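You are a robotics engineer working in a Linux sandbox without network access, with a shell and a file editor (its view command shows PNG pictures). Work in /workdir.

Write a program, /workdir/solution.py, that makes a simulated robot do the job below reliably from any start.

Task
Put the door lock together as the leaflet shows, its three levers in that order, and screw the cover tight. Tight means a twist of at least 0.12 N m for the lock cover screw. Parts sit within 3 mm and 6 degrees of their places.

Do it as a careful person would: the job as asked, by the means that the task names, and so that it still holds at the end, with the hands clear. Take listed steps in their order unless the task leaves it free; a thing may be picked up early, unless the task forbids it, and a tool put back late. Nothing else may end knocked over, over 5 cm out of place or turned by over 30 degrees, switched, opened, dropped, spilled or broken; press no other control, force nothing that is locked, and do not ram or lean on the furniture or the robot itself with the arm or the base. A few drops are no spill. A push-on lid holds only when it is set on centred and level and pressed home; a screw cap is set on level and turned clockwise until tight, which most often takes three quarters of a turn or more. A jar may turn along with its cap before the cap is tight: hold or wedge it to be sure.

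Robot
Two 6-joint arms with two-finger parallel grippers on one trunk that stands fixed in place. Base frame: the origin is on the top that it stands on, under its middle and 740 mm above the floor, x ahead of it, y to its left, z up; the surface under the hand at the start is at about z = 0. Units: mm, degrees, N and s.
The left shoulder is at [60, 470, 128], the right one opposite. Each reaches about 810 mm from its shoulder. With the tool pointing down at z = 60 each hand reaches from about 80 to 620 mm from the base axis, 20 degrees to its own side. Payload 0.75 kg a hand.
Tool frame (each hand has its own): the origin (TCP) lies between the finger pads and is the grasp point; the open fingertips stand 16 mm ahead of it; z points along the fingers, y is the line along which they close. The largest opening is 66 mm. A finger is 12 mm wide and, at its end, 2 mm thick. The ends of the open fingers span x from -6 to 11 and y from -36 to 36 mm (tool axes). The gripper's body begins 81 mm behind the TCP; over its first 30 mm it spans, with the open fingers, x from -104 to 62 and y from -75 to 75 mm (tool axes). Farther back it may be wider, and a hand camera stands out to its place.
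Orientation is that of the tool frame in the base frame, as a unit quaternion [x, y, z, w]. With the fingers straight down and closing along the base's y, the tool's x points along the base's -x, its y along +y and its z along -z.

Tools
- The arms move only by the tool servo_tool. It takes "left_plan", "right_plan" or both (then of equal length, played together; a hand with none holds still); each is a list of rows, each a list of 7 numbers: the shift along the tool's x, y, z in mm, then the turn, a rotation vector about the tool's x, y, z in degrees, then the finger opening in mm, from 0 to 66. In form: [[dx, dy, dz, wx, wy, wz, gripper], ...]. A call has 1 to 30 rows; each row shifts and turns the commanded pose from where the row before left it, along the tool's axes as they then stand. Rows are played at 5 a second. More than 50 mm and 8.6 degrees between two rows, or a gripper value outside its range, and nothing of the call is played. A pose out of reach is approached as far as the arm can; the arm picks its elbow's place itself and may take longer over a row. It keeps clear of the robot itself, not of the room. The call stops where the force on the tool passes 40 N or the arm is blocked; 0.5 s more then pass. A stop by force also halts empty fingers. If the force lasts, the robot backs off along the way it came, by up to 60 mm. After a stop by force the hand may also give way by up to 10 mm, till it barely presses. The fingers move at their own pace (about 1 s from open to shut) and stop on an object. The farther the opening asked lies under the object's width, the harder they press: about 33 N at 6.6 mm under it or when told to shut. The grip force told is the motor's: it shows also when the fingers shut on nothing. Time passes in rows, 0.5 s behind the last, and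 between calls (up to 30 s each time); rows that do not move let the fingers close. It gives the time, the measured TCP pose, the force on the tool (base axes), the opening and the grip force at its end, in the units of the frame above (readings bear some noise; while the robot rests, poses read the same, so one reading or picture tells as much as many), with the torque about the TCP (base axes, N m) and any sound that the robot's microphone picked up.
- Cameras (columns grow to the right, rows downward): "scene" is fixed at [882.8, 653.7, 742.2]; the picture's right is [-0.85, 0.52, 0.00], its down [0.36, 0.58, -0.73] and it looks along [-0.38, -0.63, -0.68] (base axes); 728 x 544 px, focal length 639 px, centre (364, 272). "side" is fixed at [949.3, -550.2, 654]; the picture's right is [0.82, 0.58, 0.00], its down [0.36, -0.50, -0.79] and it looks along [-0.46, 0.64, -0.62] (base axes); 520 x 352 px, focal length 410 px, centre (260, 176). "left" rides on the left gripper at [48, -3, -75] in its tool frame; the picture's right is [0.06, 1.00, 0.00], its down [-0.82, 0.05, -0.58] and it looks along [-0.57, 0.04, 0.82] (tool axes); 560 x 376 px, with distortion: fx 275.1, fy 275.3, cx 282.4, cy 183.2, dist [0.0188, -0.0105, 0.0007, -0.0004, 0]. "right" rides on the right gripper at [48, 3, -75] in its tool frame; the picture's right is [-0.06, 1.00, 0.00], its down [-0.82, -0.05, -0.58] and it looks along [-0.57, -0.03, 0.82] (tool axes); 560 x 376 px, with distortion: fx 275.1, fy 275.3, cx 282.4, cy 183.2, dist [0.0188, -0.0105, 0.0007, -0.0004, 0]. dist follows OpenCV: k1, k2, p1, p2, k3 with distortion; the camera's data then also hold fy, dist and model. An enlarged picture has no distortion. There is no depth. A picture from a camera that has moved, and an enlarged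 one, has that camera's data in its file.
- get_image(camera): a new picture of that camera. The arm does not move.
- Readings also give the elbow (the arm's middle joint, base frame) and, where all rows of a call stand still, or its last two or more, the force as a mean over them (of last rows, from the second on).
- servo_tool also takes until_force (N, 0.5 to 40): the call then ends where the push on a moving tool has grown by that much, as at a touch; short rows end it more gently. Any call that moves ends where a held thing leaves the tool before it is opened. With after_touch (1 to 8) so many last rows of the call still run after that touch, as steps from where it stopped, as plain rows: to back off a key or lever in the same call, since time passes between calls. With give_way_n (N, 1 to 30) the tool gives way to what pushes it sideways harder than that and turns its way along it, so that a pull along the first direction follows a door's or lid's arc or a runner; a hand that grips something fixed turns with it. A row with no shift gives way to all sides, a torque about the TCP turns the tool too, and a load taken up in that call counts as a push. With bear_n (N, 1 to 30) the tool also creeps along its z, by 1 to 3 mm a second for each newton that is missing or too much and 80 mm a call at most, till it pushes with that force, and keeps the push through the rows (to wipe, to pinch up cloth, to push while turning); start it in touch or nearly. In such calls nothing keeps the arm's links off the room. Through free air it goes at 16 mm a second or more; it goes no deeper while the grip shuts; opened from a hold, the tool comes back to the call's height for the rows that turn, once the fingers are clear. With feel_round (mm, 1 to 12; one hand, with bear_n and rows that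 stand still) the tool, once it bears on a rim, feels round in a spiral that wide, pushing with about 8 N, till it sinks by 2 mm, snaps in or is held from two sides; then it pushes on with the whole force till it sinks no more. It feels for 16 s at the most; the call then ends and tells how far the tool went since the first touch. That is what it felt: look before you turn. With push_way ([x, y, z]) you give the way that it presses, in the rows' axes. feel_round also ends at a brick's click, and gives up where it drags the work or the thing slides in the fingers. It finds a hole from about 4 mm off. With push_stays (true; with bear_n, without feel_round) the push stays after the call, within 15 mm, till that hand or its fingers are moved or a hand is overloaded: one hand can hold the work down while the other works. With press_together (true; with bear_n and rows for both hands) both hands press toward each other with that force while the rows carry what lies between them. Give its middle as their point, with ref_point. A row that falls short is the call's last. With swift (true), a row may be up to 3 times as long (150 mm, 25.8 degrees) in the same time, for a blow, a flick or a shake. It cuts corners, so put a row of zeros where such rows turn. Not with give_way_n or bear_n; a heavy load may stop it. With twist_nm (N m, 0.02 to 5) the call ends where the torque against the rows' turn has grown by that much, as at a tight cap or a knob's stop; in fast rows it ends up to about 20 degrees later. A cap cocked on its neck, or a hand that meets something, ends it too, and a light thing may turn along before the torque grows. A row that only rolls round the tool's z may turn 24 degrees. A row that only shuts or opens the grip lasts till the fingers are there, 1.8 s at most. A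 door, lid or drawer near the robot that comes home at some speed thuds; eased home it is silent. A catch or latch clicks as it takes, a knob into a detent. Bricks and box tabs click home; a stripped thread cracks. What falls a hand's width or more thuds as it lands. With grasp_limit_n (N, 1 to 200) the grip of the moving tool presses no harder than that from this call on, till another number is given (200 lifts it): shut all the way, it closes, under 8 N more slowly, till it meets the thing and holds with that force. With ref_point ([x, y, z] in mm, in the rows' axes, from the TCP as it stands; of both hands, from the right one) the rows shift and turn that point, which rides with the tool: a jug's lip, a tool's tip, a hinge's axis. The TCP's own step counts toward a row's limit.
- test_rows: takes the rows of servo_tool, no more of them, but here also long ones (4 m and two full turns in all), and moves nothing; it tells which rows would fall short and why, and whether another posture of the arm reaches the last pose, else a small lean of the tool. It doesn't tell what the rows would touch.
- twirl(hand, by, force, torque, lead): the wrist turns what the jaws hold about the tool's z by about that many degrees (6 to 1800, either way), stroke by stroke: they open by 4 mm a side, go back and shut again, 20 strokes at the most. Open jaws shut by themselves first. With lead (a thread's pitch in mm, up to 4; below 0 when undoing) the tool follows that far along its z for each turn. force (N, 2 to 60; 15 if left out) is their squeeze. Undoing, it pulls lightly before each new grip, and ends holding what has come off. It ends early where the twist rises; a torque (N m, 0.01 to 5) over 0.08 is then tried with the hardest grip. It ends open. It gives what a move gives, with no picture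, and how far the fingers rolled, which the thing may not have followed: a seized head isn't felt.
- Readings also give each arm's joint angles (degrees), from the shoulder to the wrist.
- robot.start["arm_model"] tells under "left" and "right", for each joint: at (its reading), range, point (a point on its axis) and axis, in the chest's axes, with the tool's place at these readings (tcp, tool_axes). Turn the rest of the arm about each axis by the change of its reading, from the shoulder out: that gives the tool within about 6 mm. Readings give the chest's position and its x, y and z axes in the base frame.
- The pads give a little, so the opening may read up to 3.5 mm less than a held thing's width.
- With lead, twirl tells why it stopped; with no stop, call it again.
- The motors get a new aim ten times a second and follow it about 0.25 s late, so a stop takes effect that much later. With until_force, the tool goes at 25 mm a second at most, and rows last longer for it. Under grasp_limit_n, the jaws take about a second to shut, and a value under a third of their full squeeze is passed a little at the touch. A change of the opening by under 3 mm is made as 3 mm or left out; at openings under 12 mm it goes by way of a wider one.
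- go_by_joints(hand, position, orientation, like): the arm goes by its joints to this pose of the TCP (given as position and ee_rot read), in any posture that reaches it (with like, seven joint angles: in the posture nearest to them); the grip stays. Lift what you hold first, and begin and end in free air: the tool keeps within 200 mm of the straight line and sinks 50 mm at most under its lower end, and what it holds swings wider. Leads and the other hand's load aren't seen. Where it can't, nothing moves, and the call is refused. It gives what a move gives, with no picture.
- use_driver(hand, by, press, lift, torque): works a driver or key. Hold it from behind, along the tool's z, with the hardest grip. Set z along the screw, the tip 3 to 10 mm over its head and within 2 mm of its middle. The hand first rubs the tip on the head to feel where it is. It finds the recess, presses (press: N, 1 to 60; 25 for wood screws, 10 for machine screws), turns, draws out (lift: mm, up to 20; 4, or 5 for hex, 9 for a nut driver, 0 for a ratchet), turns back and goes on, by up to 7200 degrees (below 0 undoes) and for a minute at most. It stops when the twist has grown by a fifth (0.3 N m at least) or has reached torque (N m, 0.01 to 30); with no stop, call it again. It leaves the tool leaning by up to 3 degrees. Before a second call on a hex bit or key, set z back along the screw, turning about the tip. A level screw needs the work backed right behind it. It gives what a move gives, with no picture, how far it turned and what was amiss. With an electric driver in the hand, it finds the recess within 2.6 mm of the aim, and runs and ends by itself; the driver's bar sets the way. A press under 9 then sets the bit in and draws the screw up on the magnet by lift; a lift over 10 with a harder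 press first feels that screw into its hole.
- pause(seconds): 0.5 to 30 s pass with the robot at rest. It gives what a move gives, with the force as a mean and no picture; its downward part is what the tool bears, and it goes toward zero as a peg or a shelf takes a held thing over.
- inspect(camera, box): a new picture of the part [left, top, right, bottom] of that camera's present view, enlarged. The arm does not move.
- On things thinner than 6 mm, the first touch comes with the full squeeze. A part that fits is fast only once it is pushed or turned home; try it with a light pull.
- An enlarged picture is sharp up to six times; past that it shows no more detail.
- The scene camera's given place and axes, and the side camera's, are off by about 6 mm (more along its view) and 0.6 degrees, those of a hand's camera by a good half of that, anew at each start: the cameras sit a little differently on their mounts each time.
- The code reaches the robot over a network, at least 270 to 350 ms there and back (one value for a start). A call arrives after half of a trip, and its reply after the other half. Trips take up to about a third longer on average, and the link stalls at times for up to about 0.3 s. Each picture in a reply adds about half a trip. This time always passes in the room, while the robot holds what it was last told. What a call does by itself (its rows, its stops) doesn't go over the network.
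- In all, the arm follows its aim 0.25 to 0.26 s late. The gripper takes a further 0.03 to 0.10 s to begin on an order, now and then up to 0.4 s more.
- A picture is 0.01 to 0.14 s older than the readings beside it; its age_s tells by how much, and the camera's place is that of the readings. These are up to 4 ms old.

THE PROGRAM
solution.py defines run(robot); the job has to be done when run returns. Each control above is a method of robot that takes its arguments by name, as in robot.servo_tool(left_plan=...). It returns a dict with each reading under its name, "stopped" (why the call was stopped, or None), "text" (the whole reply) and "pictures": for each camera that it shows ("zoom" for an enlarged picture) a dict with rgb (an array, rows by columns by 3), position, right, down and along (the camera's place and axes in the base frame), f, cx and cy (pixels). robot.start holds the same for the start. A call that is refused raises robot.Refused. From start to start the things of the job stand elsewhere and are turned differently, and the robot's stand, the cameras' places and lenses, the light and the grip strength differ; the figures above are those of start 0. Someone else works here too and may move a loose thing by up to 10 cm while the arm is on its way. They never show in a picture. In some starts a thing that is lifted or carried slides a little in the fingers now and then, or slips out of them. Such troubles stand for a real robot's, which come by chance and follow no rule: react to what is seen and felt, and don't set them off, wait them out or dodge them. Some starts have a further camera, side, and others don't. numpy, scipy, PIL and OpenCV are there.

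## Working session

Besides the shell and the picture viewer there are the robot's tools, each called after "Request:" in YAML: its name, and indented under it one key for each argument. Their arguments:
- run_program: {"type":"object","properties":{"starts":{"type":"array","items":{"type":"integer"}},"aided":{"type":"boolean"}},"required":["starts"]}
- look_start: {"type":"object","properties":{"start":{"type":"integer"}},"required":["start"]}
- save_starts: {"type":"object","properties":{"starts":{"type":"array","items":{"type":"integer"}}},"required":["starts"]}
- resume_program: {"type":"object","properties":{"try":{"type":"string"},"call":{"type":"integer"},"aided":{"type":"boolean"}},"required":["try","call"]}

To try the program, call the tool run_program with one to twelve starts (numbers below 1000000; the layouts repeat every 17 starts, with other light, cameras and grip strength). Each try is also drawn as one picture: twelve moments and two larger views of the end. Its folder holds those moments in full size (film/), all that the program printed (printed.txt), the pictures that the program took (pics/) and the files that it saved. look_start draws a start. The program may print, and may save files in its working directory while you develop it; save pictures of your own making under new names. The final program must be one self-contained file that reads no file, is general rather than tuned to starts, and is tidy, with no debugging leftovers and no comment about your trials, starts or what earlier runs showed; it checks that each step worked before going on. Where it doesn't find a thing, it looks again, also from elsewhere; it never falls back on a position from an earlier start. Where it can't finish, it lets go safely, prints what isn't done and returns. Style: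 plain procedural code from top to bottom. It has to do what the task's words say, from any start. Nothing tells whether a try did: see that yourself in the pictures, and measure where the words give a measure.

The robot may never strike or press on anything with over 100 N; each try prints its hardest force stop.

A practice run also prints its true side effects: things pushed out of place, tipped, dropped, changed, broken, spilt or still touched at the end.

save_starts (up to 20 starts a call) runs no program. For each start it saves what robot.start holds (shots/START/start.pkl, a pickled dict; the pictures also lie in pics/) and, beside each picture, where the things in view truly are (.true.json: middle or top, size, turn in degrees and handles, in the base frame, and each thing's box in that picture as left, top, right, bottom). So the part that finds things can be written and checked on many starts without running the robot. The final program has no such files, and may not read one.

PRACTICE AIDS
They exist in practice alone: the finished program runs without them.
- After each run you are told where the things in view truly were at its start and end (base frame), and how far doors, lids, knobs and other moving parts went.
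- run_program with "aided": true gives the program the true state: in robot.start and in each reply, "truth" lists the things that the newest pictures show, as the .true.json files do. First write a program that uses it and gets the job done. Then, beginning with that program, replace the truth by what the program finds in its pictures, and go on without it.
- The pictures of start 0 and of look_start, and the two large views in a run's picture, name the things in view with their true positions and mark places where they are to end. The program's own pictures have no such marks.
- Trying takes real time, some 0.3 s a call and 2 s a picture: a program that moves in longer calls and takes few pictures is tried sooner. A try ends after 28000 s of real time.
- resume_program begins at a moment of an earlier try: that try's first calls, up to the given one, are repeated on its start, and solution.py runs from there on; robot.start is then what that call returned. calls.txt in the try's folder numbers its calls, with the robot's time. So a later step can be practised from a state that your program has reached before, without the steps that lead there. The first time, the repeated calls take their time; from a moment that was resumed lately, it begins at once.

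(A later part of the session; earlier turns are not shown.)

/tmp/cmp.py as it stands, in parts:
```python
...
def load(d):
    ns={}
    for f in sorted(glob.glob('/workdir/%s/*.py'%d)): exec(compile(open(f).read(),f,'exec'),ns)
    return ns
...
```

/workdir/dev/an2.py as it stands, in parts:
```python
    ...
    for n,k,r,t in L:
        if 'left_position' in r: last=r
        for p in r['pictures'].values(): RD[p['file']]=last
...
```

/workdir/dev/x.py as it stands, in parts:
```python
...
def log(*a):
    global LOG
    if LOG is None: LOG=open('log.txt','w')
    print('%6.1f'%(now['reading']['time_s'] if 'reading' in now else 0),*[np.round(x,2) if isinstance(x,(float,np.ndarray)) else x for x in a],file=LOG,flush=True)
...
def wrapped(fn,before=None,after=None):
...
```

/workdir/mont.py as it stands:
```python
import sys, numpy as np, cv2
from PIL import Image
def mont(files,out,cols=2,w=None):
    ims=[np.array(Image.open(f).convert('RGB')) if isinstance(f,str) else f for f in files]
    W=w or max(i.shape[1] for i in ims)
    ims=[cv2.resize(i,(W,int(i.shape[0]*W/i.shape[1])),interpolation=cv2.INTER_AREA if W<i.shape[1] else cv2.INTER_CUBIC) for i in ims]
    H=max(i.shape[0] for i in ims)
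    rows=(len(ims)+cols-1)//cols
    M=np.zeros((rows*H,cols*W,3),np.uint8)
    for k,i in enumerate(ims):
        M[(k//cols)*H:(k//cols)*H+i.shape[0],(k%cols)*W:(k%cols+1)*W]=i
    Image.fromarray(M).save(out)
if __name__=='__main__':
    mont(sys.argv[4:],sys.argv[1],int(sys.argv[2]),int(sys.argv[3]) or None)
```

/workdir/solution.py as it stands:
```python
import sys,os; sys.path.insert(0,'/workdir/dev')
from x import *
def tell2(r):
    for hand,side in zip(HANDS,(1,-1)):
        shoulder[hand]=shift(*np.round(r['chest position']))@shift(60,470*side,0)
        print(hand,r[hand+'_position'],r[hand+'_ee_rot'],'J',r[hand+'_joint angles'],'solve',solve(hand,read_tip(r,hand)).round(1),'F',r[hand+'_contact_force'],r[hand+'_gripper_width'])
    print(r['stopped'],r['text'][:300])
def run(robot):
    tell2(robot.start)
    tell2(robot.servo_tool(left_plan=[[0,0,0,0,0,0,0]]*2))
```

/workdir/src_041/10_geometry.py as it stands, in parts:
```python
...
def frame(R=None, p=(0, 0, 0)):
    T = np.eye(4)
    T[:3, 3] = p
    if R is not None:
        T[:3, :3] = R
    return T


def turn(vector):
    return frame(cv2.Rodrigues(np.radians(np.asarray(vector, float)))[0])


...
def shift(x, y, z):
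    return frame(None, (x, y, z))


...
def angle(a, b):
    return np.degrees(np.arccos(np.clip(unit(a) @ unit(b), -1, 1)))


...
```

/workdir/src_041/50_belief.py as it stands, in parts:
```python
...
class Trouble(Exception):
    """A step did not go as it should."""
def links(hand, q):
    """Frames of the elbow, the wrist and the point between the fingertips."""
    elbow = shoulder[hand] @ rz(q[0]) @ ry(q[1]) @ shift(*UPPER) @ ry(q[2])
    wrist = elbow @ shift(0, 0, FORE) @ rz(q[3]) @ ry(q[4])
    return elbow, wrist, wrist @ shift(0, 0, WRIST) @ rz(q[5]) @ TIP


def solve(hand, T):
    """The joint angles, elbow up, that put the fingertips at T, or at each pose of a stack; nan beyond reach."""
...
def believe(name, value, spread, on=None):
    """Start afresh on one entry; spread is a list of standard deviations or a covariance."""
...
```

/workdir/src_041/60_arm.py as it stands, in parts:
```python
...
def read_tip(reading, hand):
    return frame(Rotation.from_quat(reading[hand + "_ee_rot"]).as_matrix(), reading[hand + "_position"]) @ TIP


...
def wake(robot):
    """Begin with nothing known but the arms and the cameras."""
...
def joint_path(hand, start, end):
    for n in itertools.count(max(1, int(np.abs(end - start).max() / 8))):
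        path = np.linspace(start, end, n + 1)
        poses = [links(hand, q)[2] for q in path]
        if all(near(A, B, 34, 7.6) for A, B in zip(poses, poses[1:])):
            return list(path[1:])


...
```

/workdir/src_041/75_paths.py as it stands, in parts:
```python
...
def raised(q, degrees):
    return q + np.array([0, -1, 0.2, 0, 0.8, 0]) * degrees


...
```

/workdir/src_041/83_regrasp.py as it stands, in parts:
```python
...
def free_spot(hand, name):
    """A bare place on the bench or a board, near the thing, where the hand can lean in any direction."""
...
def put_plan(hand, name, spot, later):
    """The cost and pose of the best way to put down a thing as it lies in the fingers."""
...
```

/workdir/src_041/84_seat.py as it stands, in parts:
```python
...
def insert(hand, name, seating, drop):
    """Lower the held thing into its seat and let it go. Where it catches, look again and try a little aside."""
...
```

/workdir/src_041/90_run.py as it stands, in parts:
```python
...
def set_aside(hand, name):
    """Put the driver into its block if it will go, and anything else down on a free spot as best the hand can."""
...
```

```bash
cd /workdir; cat dev/load.py | head -60; cat dev/rec.py; sed -n 150,200p dev/x.py; cat src/78_locate.py
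```

```text
"""Development only: runs the source pieces in one namespace."""
import glob,sys,os
sys.path.insert(0,'/workdir/dev'); sys.path.insert(0,'/workdir')
for _f in sorted(glob.glob('/workdir/'+os.environ.get('SRC','src')+'/*.py')): exec(compile(open(_f).read(),_f,'exec'))
from PIL import Image
from mont import mont
import rec
np.set_printoptions(precision=2,suppress=True,linewidth=170)
def draw(view,items,k=1,others=(),im=None,crop=None):
    im=cv2.resize(view['rgb'],None,fx=k,fy=k,interpolation=cv2.INTER_CUBIC) if im is None else im
    allp=[]
    for n,(m,T) in enumerate(items):
        s=showing(m,T,view,others); px=(project(view,apply(T,m['points'][s]))+.5)*k-.5; allp.append(px)
        for p in px: cv2.circle(im,(int(p[0]*16),int(p[1]*16)),10,[(255,0,0),(0,255,0),(0,255,255),(255,0,255)][n%4],-1,cv2.LINE_AA,4)
    if crop and len(np.vstack(allp)):
        p=np.vstack(allp); c=(p.min(0)+p.max(0))/2; s=max((p.max(0)-p.min(0))*[1,1.33])/2+crop
        im=cv2.getRectSubPix(im,(int(2*s),int(1.5*s)),tuple(map(float,c)))
    return im
def ortho(view,T,z,xr,yr,k,grid=10):
    xs=np.arange(xr[0],xr[1],1/k); ys=np.arange(yr[1],yr[0],-1/k); X,Y=np.meshgrid(xs,ys)
    px=project(view,apply(T,np.stack([X,Y,0*X+z],-1))).astype(np.float32)
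    im=cv2.remap(view['rgb'],px[...,0],px[...,1],cv2.INTER_CUBIC)
    im=(255*(im/255.)**.7).astype(np.uint8)
    for x in np.arange(np.ceil(xr[0]/grid)*grid,xr[1],grid):
        cv2.putText(im,'%d'%x,(int((x-xr[0])*k)-8,12),0,.4,(255,0,0),1)
        for y in np.arange(np.ceil(yr[0]/grid)*grid,yr[1],grid):
            cv2.drawMarker(im,(int(round((x-xr[0])*k)),int(round((yr[1]-y)*k))),(255,0,0),0,5,1)
    for y in np.arange(np.ceil(yr[0]/grid)*grid,yr[1],grid): cv2.putText(im,'%d'%y,(0,int((yr[1]-y)*k)+4),0,.4,(255,0,0),1)
    return im
def truth_pose(t): return shift(t['centre'][0],t['centre'][1],0)@rz(t['yaw'])
"""Development only: records all calls of a try, and loads them again with their pictures."""
import pickle,glob,os,time
import numpy as np
class Rec:
    def __init__(s,robot):
        s._r=robot; s.start=robot.start; s.Refused=robot.Refused; s._f=open('log.pkl','wb'); s._put('start',{},robot.start); s.tag=None; s.n=0
    def _put(s,name,k,r):
        r=dict(r); r['pictures']={c:{a:b for a,b in p.items() if a!='rgb'} for c,p in r.get('pictures',{}).items()}
        pickle.dump((name,k,r,getattr(s,'tag',None) if name!='start' else None),s._f); s._f.flush()
    def __getattr__(s,name):
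        if name.startswith('_'): raise AttributeError(name)
        def call(**k):
            s.n+=1; r=getattr(s._r,name)(**k); s._put(name,k,r); return r
        return call
def load(d):
    L=[]
    with open(d+'/log.pkl','rb') as f:
        while True:
            try: L.append(pickle.load(f))
            except (EOFError,pickle.UnpicklingError): break
    files=sorted(glob.glob(d+'/pics/*.png'),key=lambda f:int(os.path.basename(f).split('_')[0]))
    for n,k,r,t in L:
        for c,p in r['pictures'].items():
            f=[x for x in files if x.endswith('_'+c+'.png')]
            if f: p['file']=f[0]; files.remove(f[0])
    return L
def rgb(p):
    from PIL import Image
    if 'rgb' not in p: p['rgb']=np.array(Image.open(p['file']).convert('RGB'))
    return p
# ---------------------------------------------------------------- looking until a thing is found


def look_over(point, distance=230, lean=0, hand=None):
    """Bring a hand's camera, the nearer one's if none is named, over a point."""
    hand = hand or nearer_hand(point)
    make_way_for(hand)
    travel(hand, lookout(hand, point, distance, lean), None if load_of(hand) else 66)
    return hand


def look_at_furniture(camera, point, reach):
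    """See anew the boards and the case, which slide easily, where they come within reach of a point."""
    for name in FURNITURE[:3]:
        if name in state and depth_in(MODELS[name]["solids"][:1], apply(inv(place(name)), (*point[:2], 5))) > -reach:
            any(look_at(camera, name, LIKELY[name], adrift(name, *astray)) for astray in ((4, 2), (25, 8)))


def find_in_seat(name, camera, point):
    """Whether a thing that was lost near its seat is in it, or lies askew in it."""
    base = BASES.get(name)
    if base not in state or norm((place(base) @ SEATS[name])[:2, 3] - point[:2]) > 40:
        return False
    for sunk in (0, 2.4, 4.8) if name in SCREWS else (0,):
        believe(name, shift(0, 0, -sunk) @ SEATS[name], (1, 1, 1, 3, 3, 3), on=base)
        view = look_at(camera, name, 0.45 if name == "driver" else 0.6)
        if view and (name not in LEVERS or painted(name, place(name), view) > 0.62) and (judge(name) or name in PLAY):
            return True
    forget(name)
    return False


def find_from_close_by(name, point, reach, lean=0):
    """Look for a thing around a point with the camera of a hand."""
    try:
        hand = look_over(np.r_[point[:2], 15], 330 if name in FURNITURE else 230, lean)
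    except Trouble:
        return False
    if name not in FURNITURE:
        look_at_furniture(hand, point, 60)
    return find_in_seat(name, hand, point) or find_with(name, hand, point, reach)


def comb(name, zones):
    return any(find_from_close_by(name, zone + (x, y, 0), 110) for zone in zones for x in (-70, 80) for y in (-85, 85))


def locate(name):
    """Find a thing that is unknown or was missed: around its last place, then all over, from afar and close by."""
    if name in state and name not in now["missed"]:
        return
    last, zones = now["missed"].pop(name, None), zones_for(name)
    if name not in FURNITURE:
        forget(name)
    if last is not None:
        if any(find_from_close_by(name, last, 125, lean) for lean in (0, 40)):
            return
        now["mistaken"].setdefault(name, []).append(last)
    for hand in HANDS:
        park(hand)
    if not find_from_afar(name, zones if last is None else [last] + zones) and not comb(name, zones):
        now["missed"][name], now["mistaken"][name] = zones[0] if last is None else last, []
        raise Trouble("the %s is nowhere to be seen" % name)


def examine(hand, name):
    """See a thing from close by and, unless it is in its seat, whether it rather lies another way up or round."""
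    view = insist(hand, name, 0.45, adrift(name, 5, 4))
    if judge(name):
        return
    T, middle, firm = place(name), shift(*MIDDLES[name]), np.diag(1.0 / first_spread(name, True) ** 2)
    twins = [T @ middle @ flip(180) @ inv(middle) for flip in (rx, ry, rz)]
    twins = [shift(0, 0, corners_of(name)[:, 2].min() - corners_of(name, twin)[:, 2].min()) @ twin for twin in twins]
    score, rivals = rated(name, view, T, 0.3, firm)[0], [rated(name, view, twin, 1.5, firm) for twin in twins]
    if score < 0.72:
        rivals += [search(name, view, apply(T, MIDDLES[name]), attitudes) for attitudes in ATTITUDES[name]]
    best = max(rivals, key=lambda item: item[0])
    if best[0] > max(score + 0.03, 0.55):
        enter(name, view, *best[1:])


def face_leaflet(hand):
    """Look for the leaflet, which no arm may pass before it is known, with a hand's camera turned toward the robot."""
    travel(hand, shift(345, 170 * np.sign(shoulder[hand][1, 3]), 260) @ rz(180) @ DOWN)
    found = find_with("leaflet", hand, zones_for("leaflet")[0], 190)
    park(hand)
    return found


def survey():
    """Calibrate the hands' cameras and learn where everything lies; what stays hidden is sought again in its turn."""
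    for hand in HANDS:
        park(hand)
        calibrate_fingers(hand)
    for name in FURNITURE:
        if name not in state:
            find_from_afar(name, zones_for(name))
    if "leaflet" not in state:
        any(map(face_leaflet, HANDS))
    locate("tool board")
    believe("driver", SEATS["driver"], (1, 1, 1, 3, 3, 3), on="tool board")
    now["home"].add("driver")
    loose = ["cover", *LEVERS[::-1], "dead bolt", "latch", "follower", "spring", *SCREWS]
    for name in loose:
        if name not in state:
            find_from_afar(name, zones_for(name)[:2])
    locate("case")
    for hand, board in (("right", "parts board"), ("left", "tool board")):
        # A whole, clear view of the case tells by how much the arm's joints read wrong.
        any(look_at(look_over(place("case")[:3, 3] + 20 * UP, 250, lean, hand), "case", 0.48) for lean in (0, 25, 45))
        locate(board)
        look_at(look_over(place(board)[:3, 3] + 20 * UP), board, 0.36)
    for name in loose:
        if name in SCREWS and name in state:
            if not look_at(look_over(place(name)[:3, 3]), name, 0.55, adrift(name, 3, 10)):
                forget(name)
        if name not in state:
            comb(name, zones_for(name)[:2])
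    return True
```

```bash
cd /workdir; cat > dev/p44.py <<'E'
"""Development only: a hand-made state like that of 042_start820111 at call 1084."""
from x import *
import load as L
def setup(robot):
    robot.start={**robot.start,'pictures':{c:robot.get_image(camera=c)['pictures'][c] for c in ('scene','side','left','right')}}
    wake(robot); opening['left']=0
    furnish()
def furnish(roll=0):
    believe('case',shift(413,145,0)@rz(38),(1,1,.2,.05,.05,1)); believe('leaflet',shift(179,39,0)@rz(96),(2,2,.2,.05,.05,1))
    believe('tool board',shift(477,374,0)@rz(88),(2,2,.2,.05,.05,1)); believe('parts board',shift(460,-192,0)@rz(83),(2,2,.2,.05,.05,1))
    believe('driver',SEATS['driver'],(1,1,1,3,3,3),on='tool board')
    for n in PARTS[:9]: believe(n,SEATS[n],(.3,.3,.3,.5,.5,.5),on='case'); now['home'].add(n)
    T=tip('left'); believe(SCREWS[1],inv(T)@shift(*(T[:3,3]-(0,0,11.8)))@rx(roll),(.3,.3,.3,1,1,1),on='left'); now['witnesses'].add('right')
def watch():
    def after(r,hand,aims,*a,**k):
        if len(aims): log('send',hand,len(aims),'aim',np.array(aims[-1]).round(0),'J',np.delete(r[hand+'_joint angles'],2),'q',joints[hand].round(0),'bias',bias[hand].round(1),'F',r[hand+'_contact_force'])
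    wrapped('send',after=after)
E
cat > /tmp/t.py <<'E'
import sys; sys.path.insert(0,'/workdir/dev')
from p44 import *
import pickle
s=pickle.load(open('/workdir/shots/0/start.pkl','rb'))
class R: pass
r=R(); r.start={**s,'left_position':[488.2, 152.9, 108.8],'left_ee_rot':[0.76, 0.369, 0.457, -0.277],'right_position':[352.8, -15.6, 202.0],'right_ee_rot':[-0.463, 0.815, 0.167, 0.305],'left_gripper_width':8.0}
wake(r); opening['left']=0
print(joints, angle(tip('left')[:3,2],-UP), tip('left'))
def play(hand,path,*a,**k):
    P=np.array(path); print(len(P)); print(P[::5].round(0)); print(P[-1].round(0),P.min(0).round(0),P.max(0).round(0)); raise Trouble('x')
L.play=play
for roll in (0,10,-10):
    furnish(roll)
    n=SCREWS[1]; spot=free_spot('left',n); print(spot[:3,3])
    c,T=put_plan('left',n,spot,np.zeros(len(GRIPS[n][0]))); print(c,T)
    try: set_aside('left',n)
    except Trouble: pass
E
cd /tmp && python t.py 2>&1 | tail -80
```

```text
{'left': array([-54.83,  54.53,  46.79,  59.87, 104.3 ,  75.14]), 'right': array([56.85, 10.96, 90.13,  1.53, 38.22, -3.2 ])} 64.62973831483092 [[  0.31   0.81   0.49 497.13]
 [  0.31  -0.57   0.76 166.12]
 [  0.9   -0.08  -0.43 105.09]
 [  0.     0.     0.     1.  ]]
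[390.   616.91   0.  ]
3.383586395585419 [[ -0.87   0.5    0.   390.  ]
 [ -0.12  -0.21  -0.97 623.71]
 [ -0.49  -0.84   0.24   2.47]
 [  0.     0.     0.     1.  ]]
35
[[-55.  53.  47.  60. 106.  75.]
 [-46.  45.  56.  54. 101.  56.]
 [-35.  38.  67.  47.  94.  33.]
 [-23.  31.  78.  40.  86.   9.]
 [-12.  24.  88.  33.  78. -14.]
 [ -1.  17.  99.  26.  71. -37.]
 [ 10.  10. 110.  19.  63. -61.]]
[ 17.  10. 115.  14.  55. -75.] [-55.   6.  47.  14.  55. -75.] [ 17.  53. 116.  60. 108.  75.]
[390.   616.91   0.  ]
3.6080566886866134 [[ -0.77   0.64   0.   390.  ]
 [ -0.16  -0.19  -0.97 623.71]
 [ -0.62  -0.74   0.24   2.45]
 [  0.     0.     0.     1.  ]]
36
[[-55.  53.  47.  60. 106.  75.]
 [-47.  45.  57.  56. 101.  54.]
 [-36.  37.  68.  51.  92.  28.]
 [-26.  30.  80.  45.  83.   2.]
 [-16.  23.  91.  40.  74. -24.]
 [ -6.  15. 102.  35.  66. -50.]
 [  5.   8. 114.  30.  57. -76.]
 [ 13.   6. 122.  26.  47. -97.]]
[ 13.   6. 122.  26.  47. -97.] [-55.   2.  47.  26.  47. -97.] [ 13.  53. 123.  60. 108.  75.]
[390.   616.91   0.  ]
3.062037672483942 [[ -0.87   0.5    0.   390.  ]
 [ -0.12  -0.21  -0.97 623.71]
 [ -0.49  -0.84   0.24   2.47]
 [  0.     0.     0.     1.  ]]
36
[[-55.  53.  47.  60. 106.  75.]
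 [-45.  45.  56.  53. 102.  59.]
 [-34.  38.  66.  45.  94.  39.]
 [-22.  31.  76.  36.  87.  18.]
 [-11.  25.  86.  27.  80.  -2.]
 [  1.  18.  96.  19.  72. -22.]
 [ 13.  11. 107.  10.  65. -42.]
 [ 22.  10. 114.   4.  56. -59.]]
[ 22.  10. 114.   4.  56. -59.] [-55.   6.  47.   4.  56. -59.] [ 22.  53. 115.  60. 108.  75.]
```

```bash
cd /workdir; python - <<'E'
import pickle
s=pickle.load(open('/workdir/shots/0/start.pkl','rb'))
for j in s['arm_model']['left']['joints'] if 'joints' in s['arm_model']['left'] else s['arm_model']['left']: print(j)
E
cat > solution.py <<'E'
import sys,os; sys.path.insert(0,'/workdir/dev')
from p44 import *
def run(robot):
    robot=rec.Rec(robot); setup(robot); watch()
    log(joints['left'])
    # a way that passes the end of the wrist's range
    start=joints['left'].copy()
    try:
        path=joint_path('left',start,raised(start,32)); play('left',path)
        log('test',robot.test_rows(left_plan=[[0,0,0,0,0,0,0]])['text'])
        goal=np.array([17,10,115,14,55,-75.])
        play('left',joint_path('left',joints['left'],raised(goal,32)))
        play('left',joint_path('left',joints['left'],raised(goal,22)))
    except Trouble as e: log('T',e)
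    log(now['reading']['text'])
E
```

```text
at
range
point
axis
slides
tcp
tool_axes
```

Request:
resume_program:
  try: "042_start820111"
  call: 1084

```text
start 820111: the program ran to its end; ended at 1521 s after 9 calls; force stops 0; side effects: lock screw1 is still touched; picture: runs/044_start820111/film.png
truly, at the start (base frame, mm): rim lock case middle [506.0, 77.0, 25.0], turned 175.0 degrees; latch bolt middle [357.0, -243.0, 16.0], turned 89.0 degrees; latch spring middle [589.0, -177.0, 14.0], turned -76.0 degrees; spindle follower middle [472.0, -178.0, 17.0], turned 107.0 degrees; dead bolt middle [377.0, -82.0, 18.0], turned -153.0 degrees; brass lock lever middle [514.0, -251.0, 19.0], turned 83.0 degrees; blued lock lever middle [469.0, -245.0, 19.0], turned 83.0 degrees; copper lock lever middle [559.0, -256.0, 19.0], turned 83.0 degrees; lock cover middle [597.0, 352.0, 20.0], turned -50.0 degrees; lock leaflet middle [179.0, 39.0, 133.0], turned 96.0 degrees; short screwdriver middle [403.0, 433.0, 57.0], turned -87.0 degrees; lock cover board middle [476.0, 373.0, 23.0], turned 88.0 degrees; lock parts board middle [460.0, -192.0, 9.0], turned 83.0 degrees
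truly, at the end (base frame, mm): rim lock case middle [413.0, 145.0, 25.0], turned 38.0 degrees; latch bolt middle [375.0, 143.0, 35.0], turned 38.0 degrees; dead bolt middle [410.0, 110.0, 36.0], turned 38.0 degrees; lock cover middle [413.0, 146.0, 51.0], turned 38.0 degrees; lock cover screw middle [387.0, 127.0, 44.0], turned 17.0 degrees; lock cover screw middle [321.0, 597.0, 137.0], turned 48.0 degrees; short screwdriver middle [406.0, 433.0, 57.0], turned -95.0 degrees; lock leaflet middle [179.0, 39.0, 133.0], turned 96.0 degrees; lock parts board middle [460.0, -192.0, 9.0], turned 83.0 degrees; lock cover board middle [477.0, 374.0, 23.0], turned 88.0 degrees; laser level middle [230.0, 920.0, 95.0], turned -90.0 degrees
```

```bash
cat /workdir/runs/044*/log.txt
```

```text
1506.6 [-54.83  54.53  46.79  59.87 104.3   75.14]
1511.2 send left 9 aim [-55.  20.  53.  60. 130.  75.] J [ 54.8  27.7  52.7 -60.2 125.6 -75.2] q [-55.  28.  53.  60. 126.  75.] bias [0. 0. 0. 0. 0. 0.] F [4.1, -5.6, 1.5]
1511.2 test every row is in reach
1519.5 send left 30 aim [ 17. -28. 122.  14.  84. -75.] J [-10.  -19.4 119.4 -17.4  80.6  80.1] q [ 10. -20. 119.  17.  81. -80.] bias [ 0.  -4.9  0.5  0.   4.1  0. ] F [3.1, 0.8, 1.6]
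1521.0 send left 2 aim [ 24. -19. 121.  10.  76. -69.] J [-17.  -11.6 118.  -14.3  73.4  74.8] q [ 17. -12. 118.  14.  73. -75.] bias [ 7.  -7.3  2.4 -3.4  4.1  5.3] F [-3.2, -2.2, -1.1]
1521.0 time_s: 1521.0
left_position: [321.8, 599.8, 155.1]
left_ee_rot: [-0.689, 0.715, 0.105, 0.059]
left_contact_force: [-3.2, -2.2, -1.1]
left_wrist_torque: [-0.01, 0.05, 0.0]
left_gripper_width: 8.0
left_grasp_force: 26.1
left_joint angles: [-17.0, -11.6, 0.0, 118.0, -14.3, 73.4, 74.8]
left_elbow: [57.9, 469.1, 433.9]
right_position: [352.8, -15.6, 202.0]
right_ee_rot: [-0.463, 0.815, 0.167, 0.305]
right_contact_force: [-0.3, 0.6, 0.1]
right_wrist_torque: [-0.01, 0.01, -0.02]
right_gripper_width: 66.0
right_grasp_force: 0.1
right_joint angles: [56.9, 11.0, 0.0, 90.1, 1.4, 38.2, -3.2]
right_elbow: [122.9, -373.0, 411.0]
left joints allow a turn about the tool's z of: [250.0, -100.0]
chest position: [-0.0, -0.0, 127.9]
chest axes: [[1.0, 0.0, 0.0], [0.0, 1.0, 0.0], [0.0, 0.0, 1.0]]
```

```bash
cd /workdir
python - <<'E'
import pickle
s=pickle.load(open('/workdir/shots/0/start.pkl','rb'))
for h in ('left','right'): print(s['arm_model'][h]['range'])
E
cat > /tmp/t.py <<'E'
import sys; sys.path.insert(0,'/workdir/dev')
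from load import *
import pickle
for d in sorted(glob.glob('/workdir/runs/037_*')+glob.glob('/workdir/runs/041_*')):
    Lg=[]
    with open(d+'/log.pkl','rb') as f:
        while True:
            try: Lg.append(pickle.load(f))
            except Exception: break
    s=Lg[0][2]; C={}
    for hand,side in zip(HANDS,(1,-1)):
        shoulder[hand]=shift(*np.round(s['chest position']))@shift(60,470*side,0)
        q=solve(hand,read_tip(s,hand)); C[hand]=links(hand,q+sag(q))[2]@inv(TIP)
    E=[];Q=[];last={h:np.zeros(6) for h in HANDS}; J=[]
    for n,k,r,_ in Lg[1:]:
        if n!='servo_tool': continue
        hand=[h for h in HANDS if h+'_plan' in k][0]; rows=k[hand+'_plan']
        for w in rows:
            C[hand]=C[hand]@frame(turn(w[3:6])[:3,:3],w[:3]); Q.append(solve(hand,C[hand]@TIP))
        q=solve(hand,read_tip(r,hand))
        if r['stopped']: C[hand]=links(hand,q+sag(q))[2]@inv(TIP); continue
        e=solve(hand,C[hand]@TIP)-q-sag(q); E.append(e)
        if len(rows)>8 and len(rows)<30: J.append(e)
    E=np.abs(E); Q=np.array(Q); J=np.abs(J)
    B=np.array([[pickle.load(open(f,'rb'))[1]['bias'][h] for h in HANDS] for f in glob.glob(d+'/cp_*.pkl')])
    print(d[-8:],'all',np.nanmax(E,0).round(1),'long',np.nanpercentile(J,97,0).round(1),'bias',np.abs(B).max((0,1)).round(1),'q',np.nanmin(Q,0).round(),np.nanmax(Q,0).round())
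E
cd /tmp; python t.py; cat /workdir/src/86_case.py /workdir/src/88_drive.py
```

```text
[[-175.0, 175.0], [-104.0, 70.0], [0.0, 0.0], [2.0, 178.0], [-175.0, 175.0], [-105.0, 126.0], [-175.0, 175.0]]
[[-175.0, 175.0], [-104.0, 70.0], [0.0, 0.0], [2.0, 178.0], [-175.0, 175.0], [-105.0, 126.0], [-175.0, 175.0]]
start221 all [2.8 1.6 1.7 1.1 1.2 1.6] long [0.6 1.3 0.9 0.5 0.5 0.9] bias [0.4 0.3 0.8 0.5 0.5 0.3] q [ -60.  -16.   41.  -54.   31. -159.] [ 63.  51. 125.  61. 121. 153.]
start222 all [2.5 1.8 2.1 1.  1.2 1.4] long [0.7 1.2 1.2 0.6 0.7 1. ] bias [0.8 0.4 1.2 0.4 0.8 0.7] q [ -59.  -15.   25.  -49.   38. -159.] [ 59.  53. 121.  52. 105. 162.]
start223 all [2.8 3.2 2.1 1.1 1.  1.4] long [0.7 1.5 1.4 0.4 0.8 1.1] bias [0.9 1.1 1.  0.5 0.6 0.9] q [ -58.  -24.   36.  -47.   29. -154.] [ 62.  54. 129.  44. 114. 160.]
start224 all [ 7.3  6.7 13.9  7.   7.1  9.8] long [2.5 5.5 5.6 1.6 3.1 3.7] bias [12.1  5.4  6.5  4.6  3.1  3.4] q [ -79.  -19.   37.  -52.   27. -155.] [ 71.  49. 126.  59. 105. 163.]
start225 all [2.7 1.9 2.1 1.  1.1 1.5] long [0.8 1.1 1.3 0.8 0.6 1.1] bias [0.7 0.4 1.6 0.6 1.1 1.6] q [ -62.  -24.   37.  -44.   30. -155.] [ 62.  54. 145.  67. 114. 157.]
start226 all [2.5 1.5 1.7 1.2 1.3 1.2] long [0.6 1.2 1.2 0.4 0.6 0.7] bias [0.5 0.4 0.7 0.5 0.6 0.4] q [ -54.  -16.   43.  -40.   32. -159.] [ 61.  53. 128.  45. 117. 157.]
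start227 all [4.9 1.6 1.2 1.4 1.4 1.4] long [0.7 1.1 0.9 0.6 0.7 0.8] bias [0.7 0.3 0.6 0.7 0.4 0.9] q [ -50.  -15.   30.  -48.   32. -154.] [ 63.  53. 128.  47.  98. 157.]
start228 all [2.8 2.5 6.7 1.3 3.4 1.6] long [0.8 1.3 1.4 0.5 0.8 0.8] bias [0.4 0.7 1.5 0.5 0.8 0.5] q [ -56.  -16.   24.  -41.   31. -154.] [ 67.  57. 122.  39. 104. 157.]
start229 all [2.9 2.  2.6 1.1 1.6 1.3] long [0.5 1.6 1.8 0.5 0.8 0.9] bias [0.4 0.9 1.3 0.5 0.6 0.7] q [ -46.  -19.   35.  -55.   20. -156.] [ 64.  53. 133.  54. 102. 169.]
start230 all [2.6 2.3 2.6 0.8 1.7 1.2] long [0.5 1.1 1.  0.5 0.8 0.9] bias [0.6 0.6 0.9 0.4 0.7 0.9] q [ -62.  -15.   34.  -67.   28. -160.] [ 65.  52. 132.  50.  99. 157.]
start231 all [3.7 1.8 1.6 1.6 1.3 1.4] long [0.5 1.2 1.  0.4 0.7 0.9] bias [0.3 0.7 0.9 0.4 0.5 0.4] q [ -53.  -15.   36.  -75.   33. -157.] [ 63.  51. 133.  53.  99. 170.]
start232 all [2.5 2.2 2.9 1.  1.6 1.5] long [0.8 1.3 1.4 0.8 0.7 0.8] bias [0.5 0.9 1.9 0.6 0.9 0.6] q [ -59.  -54.   27.  -52.   32. -158.] [ 56.  54. 143.  50. 102. 158.]
start251 all [2.6 1.3 1.5 0.9 1.  1.2] long [0.8 0.9 0.8 0.6 0.5 0.7] bias [0.2 0.4 0.2 0.4 0.3 0.3] q [ -70.  -35.   27.  -18.   34. -158.] [ 60.  55. 148.  86. 116. 148.]
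start252 all [1.9 1.5 1.3 1.2 1.2 1.3] long [0.6 1.  0.7 0.6 0.8 0.9] bias [0.1 0.7 0.1 0.2 0.2 0.1] q [ -49.  -17.   51.   -9.   34. -148.] [ 56.  44. 147. 105.  99. 161.]
start253 all [1.1 1.3 1.5 0.9 0.9 1. ] long [0.8 1.1 1.  0.5 0.7 0.8] bias [0.5 0.3 0.4 0.2 0.2 0.3] q [ -45.  -22.   40.  -38.   47. -145.] [ 60.  48. 145.  81. 113. 149.]
start254 all [1.  1.4 1.3 1.  1.  1.1] long [0.7 1.1 0.7 0.7 0.6 0.9] bias [0.  0.4 0.8 0.5 0.6 0.5] q [ -50.  -28.   50.  -43.   30. -156.] [ 56.  42. 144.  81. 112. 146.]
start255 all [3.  1.8 1.4 1.7 1.4 1.4] long [0.4 1.1 0.8 0.4 0.6 0.8] bias [0.4 0.5 0.6 0.3 0.6 0.2] q [ -47.  -16.   39.  -22.   43. -123.] [ 58.  49. 143.  89.  93. 151.]
start256 all [2.4 1.6 1.6 1.1 1.2 1. ] long [0.6 1.2 1.2 0.4 0.9 0.8] bias [0.5 0.4 0.9 0.4 0.6 0.2] q [ -51.  -15.   45.  -16.   48. -135.] [ 58.  46. 141.  76. 103. 148.]
start257 all [0.7 1.5 1.5 1.  1.  1.3] long [0.6 1.1 1.  0.6 0.6 0.8] bias [0.5 0.4 0.6 0.4 0.4 0.3] q [ -47.  -15.   39.  -32.   41. -125.] [ 62.  54. 146.  92.  98. 155.]
start259 all [2.6 1.6 1.9 1.  0.9 0.9] long [0.8 1.2 1.4 0.4 0.7 0.7] bias [0.6 0.6 0.6 0.4 0.3 0.3] q [ -54.  -25.   43.  -28.   35. -141.] [ 61.  47. 145.  74. 103.  74.]
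start261 all [1.8 4.2 6.7 1.1 3.7 1.1] long [0.7 1.2 1.3 0.4 0.7 0.8] bias [0.5 0.5 0.7 0.5 0.3 0.5] q [-54. -16.  17. -24.  29. -64.] [ 64.  63. 124.  18. 108. 154.]
start262 all [2.5 1.4 1.3 0.9 0.8 1.1] long [0.8 1.1 0.9 0.5 0.5 0.8] bias [0.6 0.2 0.6 0.6 0.7 0.4] q [ -54.  -17.   25.  -11.   30. -140.] [ 67.  58. 125.  38. 102. 150.]
start263 all [1.4 6.4 8.3 1.2 3.7 1.6] long [0.5 1.8 2.4 0.4 1.2 0.8] bias [0.3 0.6 1.1 0.3 0.7 0.3] q [ -55.  -23.   15.  -26.   20. -145.] [ 59.  66. 134.  33. 117. 168.]
start276 all [2.5 1.8 1.7 0.9 0.9 1.2] long [0.7 1.2 1.3 0.4 0.7 0.7] bias [0.5 0.7 0.9 0.4 0.5 0.4] q [ -47.  -24.   42.  -65.   35. -127.] [ 60.  46. 145.  53. 100. 122.]
# ---------------------------------------------------------------- bringing the case within a hand's reach


def carried(cells, points):
    """For each (x, y, yaw) of the case, where these points of its plan, given as complex numbers, come to lie."""
    return cells[:, :1] + 1j * cells[:, 1:2] + points * np.exp(1j * np.radians(cells[:, 2:]))


def span_costs(hand, cells, tips, costs):
    """For each (x, y, yaw) of the case, the least cost of having the hand at any of these poses in the case's frame."""
    wrists, order = wrist_of(tips), np.argsort(costs)
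    order = order[np.unique((wrists[order] / 18).round(), axis=0, return_index=True)[1]]
    toward = (complex(*shoulder[hand][:2, 3]) - cells[:, 0] - 1j * cells[:, 1]) * np.exp(-1j * np.radians(cells[:, 2]))
    spans = cdist(np.column_stack([toward.real, toward.imag, np.full(len(cells), shoulder[hand][2, 3])]), wrists[order])
    return (costs[order] + np.interp(spans, (550, 570, 583, 592, 598, 700), (0, 0.3, 1, 2.2, 8, 60))).min(1)


def work_costs(hand, names, cells):
    """For each (x, y, yaw) of the case, the cost of fitting these parts with this hand."""
    total = np.zeros(len(cells))
    for name in names:
        seats = carried(cells, complex(*SEATS[name][:2, 3]))
        total += brushing(hand, np.column_stack([seats.real, seats.imag, np.full(len(cells), 270)]))
        if not seated(name):
            k, tips, costs = seatable(name)
            poses, _, extra = GRIPS[name]
            picks = np.minimum(effort(hand, place(name) @ poses), 3) if name in state else 0 * extra
            total += span_costs(hand, cells, tips, costs + extra[k] + picks[k] + slant(tips))
        if name in SCREWS and hand == hand_for("driver"):
            leans = np.array([np.eye(4)] + [way @ ry(TILT) for way in around(rz, 30)])
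            tips = SEATS[name] @ shift(0, 0, 14) @ leans @ HAFT
            total += 2 * span_costs(hand, cells, tips, np.r_[0, np.full(12, 1.5)])
    return total


def bench_room(cells):
    """For each (x, y, yaw) of the case, its gaps to each board, the leaflet, the loose things and those it hems in."""
    ends = np.array([95 + 70j, -95 + 70j, -95 - 70j, 95 - 70j])
    points = carried(cells, np.linspace(ends, np.roll(ends, 1), 14, endpoint=False).ravel())
    others = {name for name in things() if not set(chain(name)) & {"case", *HANDS}}
    groups = [[name] for name in FURNITURE[1:]] + [SEATS, now["hemmed"]]
    return np.column_stack([gaps_on_bench(points, [corners_of(name) for name in others & set(group)]).min(1)
                            for group in groups])


def case_route(hand, names):
    """Poses that take the case, clear of the other things, to where the hand can fit these parts best."""
    T = place("case")
    steps = np.arange(-18, 19)
    axes = T[0, 3] + 10 * steps, T[1, 3] + 12 * steps, heading(T[:3, 0]) + 6 * steps
    grid = np.stack(np.meshgrid(*axes, indexing="ij"), -1)
    here = (18, 18, 18)
    gaps = bench_room(grid.reshape(-1, 3)).reshape(*grid.shape[:3], -1)
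    crowding = (((18, 18, 32, 30) - gaps[..., :4]).clip(0) ** 2).sum(-1)
    hindrance = ((34, 70) - gaps[..., 3:]).max(-1).clip(0) ** 2
    allowed = (gaps >= np.minimum((-8, -8, 6, 6, 6), gaps[here])).all(-1) & (grid[..., 0] <= max(T[0, 3], 520))
    # The closed case is moved by its round boss, which cannot turn it, and only at need: a jolt turns the follower.
    toll = np.where(allowed & ((steps == 0) | (not closed())), crowding / 1200, np.inf)
    moves = np.stack(np.meshgrid(*[(-1, 0, 1)] * 3, indexing="ij"), -1)
    fares = norm(moves * (0.04, 0.05, 0.12), axis=-1)
    costs = np.full(toll.shape, np.inf)
    costs[here] = 0
    for _ in range(36):
        costs = np.minimum(costs, ndimage.grey_erosion(costs, structure=-fares, mode="nearest") + toll)
    reached = np.isfinite(costs)
    # Until the spring holds it, the latch creeps inward while the case slides.
    loose = "latch" in state and over("case", place("latch")[:3, 3]) and not seated("spring")
    totals = costs + (5 if closed() else 3 if loose else 1.3) * (costs > 0) + hindrance / 100
    totals[reached] += work_costs(hand, names, grid[reached]) + (crowding[reached] - crowding[here]).clip(0) / 120
    route = [np.unravel_index(totals.argmin(), totals.shape)]
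    line = unit(np.subtract(route[0], here))
    while route[-1] != here:
        # Of equal ways take the straightest: the case turns most easily while it slides.
        nearby = (route[-1] + moves.reshape(-1, 3)).clip(0, 36)
        prices = costs[tuple(nearby.T)] + fares.ravel() + 0.01 * norm(np.cross(nearby - here, line), axis=1)
        route.append(tuple(nearby[np.where((nearby == route[-1]).all(1), np.inf, prices).argmin()]))
    return [shift(*grid[cell][:2], 0) @ rz(grid[cell][2]) for cell in route[-2::-1]]


def slide_case(step, pivot):
    """Take it that the case went along with this step of a point on it."""
    state["case"] = shift(*pivot[:2] + step[:2], 0) @ rz(step[5]) @ shift(*-pivot[:2], 0) @ state["case"]
    degrees = 2 + 0.3 * abs(step[5]) + 0.1 * norm(step[:3])
    slip = np.r_[np.radians(np.cross(UP, state["case"][:3, 3] - pivot)), UP] * degrees
    loosen("case", np.outer(slip, slip) + np.diag([2.0, 2.0, 0, 0, 0, 0]))


def case_grip(hand, handle, route):
    """The best grip for leading the case along the route."""
    T = place("case")
    grips = inv(T) @ place(handle) @ GRIPS[handle][0]
    step = gap(T, route[min(5, len(route) - 1)])
    spin, arms = 65 * np.radians(step[5]), grips[:, :3, 3] @ T[:3, :3].T
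    twist = np.abs(65 * spin - np.cross(arms, step[:3])[:, 2]) / np.hypot(norm(step[:2]), spin)
    efforts = np.array([effort(hand, pose @ grips) for pose in route[:14]])
    return best_grip(hand, handle, GRIPS[handle], 2 * efforts.clip(0, 6).mean(0) + efforts[:4].max(0) / 4 + twist / 20)


def drag_case(hand, handle, grip, route):
    """Lead the case along as much of the route as one grip allows."""
    reach_for(hand, handle, grip)
    now["shaken"] = True
    grasp(hand, handle, grip)
    hold, unloaded, stuck = inv(place("case")) @ place(handle) @ grip["pose"], bias[hand], 0
    try:
        while route and stuck < 4:
            T, start = place("case"), tip(hand)
            left = np.array([norm(gap(T, pose) * (1, 1, 0, 0, 0, 1.5)) for pose in route])
            route = route[left.argmin():]
            stuck = 0 if left.argmin() else stuck + 1
            if len(route) == 1 and left.min() < 6:
                break
            goal = route[min(2 + stuck // 2, len(route) - 1)] @ inv(T) @ start
            twist = wrap(gap(start, goal)[5] + heading(start[:2, 1]) - heading((T @ hold)[:2, 1]))
            # More twist would prise the jaws open, and their snapping back would shake the parts.
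            goal = frame((rz(np.clip(twist, -8, 8)) @ T @ hold)[:3, :3], np.r_[goal[:2, 3], (T @ hold)[2, 3]])
            if effort(hand, goal) == np.inf or room(gripper(width_of(hand)), goal, surroundings(*PARTS, "case")) < 3:
                break
            doubt[hand] = 3 * SCATTER ** 2
            glide(hand, goal, 8)
            slide_case(gap(start, tip(hand)), start[:3, 3])
            if not any(look_at(camera, "case", 0.45) for camera in fixed_cameras() + [hand]):
                break
    finally:
        bias[hand] = unloaded
        if now["reading"]["stopped"]:
            lose_track(hand)
        let_go(hand, grip["opening"])
        loosen("case", (1.5, 1.5, 0, 0, 0, 1.5))
    insist(hand, "case", 0.42, adrift("case", 3, 3))


def bring_case(hand, names):
    """Move the case, by a wall or by the cover's boss, until the hand can fit these things with ease."""
    handle = "cover" if seated("cover") else "case"
    for _ in range(6):
        start, route = place("case"), case_route(hand, names)
        if not route:
            return
        grips = {mover: case_grip(mover, handle, route) for mover in HANDS}
        mover = min(HANDS, key=lambda mover: grips[mover]["cost"] + 2 * (mover != hand))
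        if grips[mover]["cost"] == np.inf:
            return
        make_way_for(mover)
        drag_case(mover, handle, grips[mover], route)
        for camera in fixed_cameras():
            look_at_furniture(camera, place("case")[:3, 3], 140)
        if near(start, place("case"), 4, 3):
            return
# ---------------------------------------------------------------- turning the screws

LEAD, HOME = 0.8, 36.2    # the thread's pitch, and the height of a screw's foot when its head bears on the cover
TWIST = 0.22              # N m read at the wrist: the 0.12 asked for, and the most that the wrist's own friction adds


def hole_of(screw, height=0.0):
    """The point this high above the cover, on the screw's axis."""
    return apply(place("case"), (*SEATS[screw][:2, 3], WALL + 2.6 + height))


def standing(screw):
    """The gap between a screw's head and the cover."""
    return (inv(place("case")) @ place(screw))[2, 3] - HOME


def over_hole(hand, screw, height, roll, tool):
    """The hand with the tool, a frame that rides on it, over the screw's hole; it leans only for want of reach."""
    def pose(height, lean):
        return facing_pose(hand, hole_of(screw, height), lean, roll) @ swing(tool[:3, 2], -UP) @ shift(*-tool[:3, 3])
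    span = norm(wrist_of(pose(4, 0)) - shoulder[hand][:3, 3])
    return pose(height, np.clip((span - 586) / 4.3, 0, TILT))


def free_rolls(hand, screw, tool):
    """The first and last roll of the longest clockwise stroke for which the hand has reach and room."""
    def free(roll):
        T = over_hole(hand, screw, 0, roll, tool)
        return bool(effort(hand, T) < np.inf and room(gripper(34), T, partner(hand)) > 15)
    runs = [list(rolls) for good, rolls in itertools.groupby(range(155, -156, -10), free) if good]
    rolls = max(runs, key=len, default=[0])
    if rolls[0] - rolls[-1] < 60:
        raise Trouble("the %s hand has no room to turn the %s" % (hand, screw))
    return rolls[0], rolls[-1]


def turn_wrist(hand, degrees):
    send(hand, [command[hand] + (0, 0, 0, 0, 0, degrees * k / 14) for k in range(1, 15)], degrees=23)


def run_down(hand, screw):
    """Spin a screw that stands in its hole down to the cover with the fingertips."""
    def goal(height):
        return over_hole(hand, screw, height, first, pinch)
    pinch, left = shift(-2.5, 0, 0) @ DOWN, standing(screw) / LEAD * 360 + 60
    make_way_for(hand)
    first, last = free_rolls(hand, screw, pinch)
    travel(hand, goal(30), 18)
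    insist(hand, "cover", 0.42, adrift("cover", 2, 2))
    glide(hand, goal(13), 8)
    settle(hand, goal(12), 1.5, 2)
    while left > 0:
        insist(hand, "cover", 0.42)
        unloaded, low = bias[hand], goal(max(0.9, standing(screw) - 1.5))
        settle(hand, low, 0.9, 0.7, 1, 12)
        if not (near(tip(hand), low, 2.6, 4) and 6 < set_fingers(hand, 0) < 10.5):
            break
        if standing(screw) > 4.3:
            # Until the thread has taken, a hand that drifted up would draw the screw out.
            glide(hand, shift(0, 0, -1) @ tip(hand), free=False)
        stroke = min(first - last, left + 30)
        sunk, left = np.clip(standing(screw), 0, LEAD * stroke / 370), left - 0.97 * stroke
        believe(screw, shift(*SEATS[screw][:2, 3], HOME + standing(screw) - sunk), (0.2, 0.2, 1, 1, 1, 1), on="case")
        loosen("case", (2.5, 2.5, 0, 0, 0, 1.5))
        turn_wrist(hand, stroke)
        set_fingers(hand, 17)
        # Fingertips that rubbed on the cover would walk off and catch on the head.
        bias[hand] = unloaded
        glide(hand, shift(0, 0, 5) @ tip(hand), 6, free=False)
        turn_wrist(hand, -stroke)
    let_go(hand, 17)
    review(hand, screw)


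def engage(hand, screw, roll):
    """Set the driver's tip into the recess of the screw's head."""
    def goal(height):
        return over_hole(hand, screw, standing(screw) + 4.1 + height, roll, state["driver"])
    travel(hand, goal(24))
    for height in (12, 3, 3, 3, 3):
        check_load(hand, "driver")
        insist(hand, "cover", 0.42, adrift("cover", 1, 1))
        look_from_afar("driver", "cover")
        settle(hand, goal(height), 1, 1.5, 0.8)
        if height == 3:
            if settle(hand, goal(-0.8), 1, 0.9, 1, 6, free=False):
                return
            glide(hand, goal(7), 5, free=False)
    raise Trouble("the driver does not find the recess of the %s" % screw)


def draw_out(hand):
    """Ease the twist off the driver and lift it; a tip that still binds would take the case along."""
    relax(hand)
    start = place("driver")
    for back in (3, 6, 1, 9):
        eased = start @ rz(back) @ inv(state["driver"])
        glide(hand, eased, 5, free=False)
        pull = -glide(hand, shift(0, 0, 7) @ eased, 3, free=False)[hand + "_contact_force"][2]
        if pull < 8 and gap(eased, tip(hand))[2] > 3:
            break
    glide(hand, shift(0, 0, 24) @ eased, 5, free=False)


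def drive(hand, screw):
    """Press the driver into the screw's head and turn it in small steps. Gives the twist that it then bears."""
    call_witness(hand, hole_of(screw))
    first, last = free_rolls(hand, screw, state["driver"])
    first, twists = min(first, last + 220), [0.0]
    engage(hand, screw, first)
    for down, degrees in [(2.4, 0)] * 3 + [(0, 8)] * ((first - last) // 8):
        off = (hole_of(screw) - place("driver")[:3, 3])[:2]
        if norm(off) > 9 or np.mean(twists[-2:]) > 0.28 or min(twists[-5:]) > TWIST:
            break
        turned = state["driver"] @ rz(-degrees) @ inv(state["driver"])
        aim = shift(*0.7 * off, -down) @ links(hand, command[hand])[2] @ turned
        twists.append(-tip(hand)[:3, 2] @ send(hand, [solve(hand, aim)])[hand + "_wrist_torque"])
    loosen("case", (2, 2, 0, 0, 0, 3))
    draw_out(hand)
    return np.mean(twists[-2:])
```

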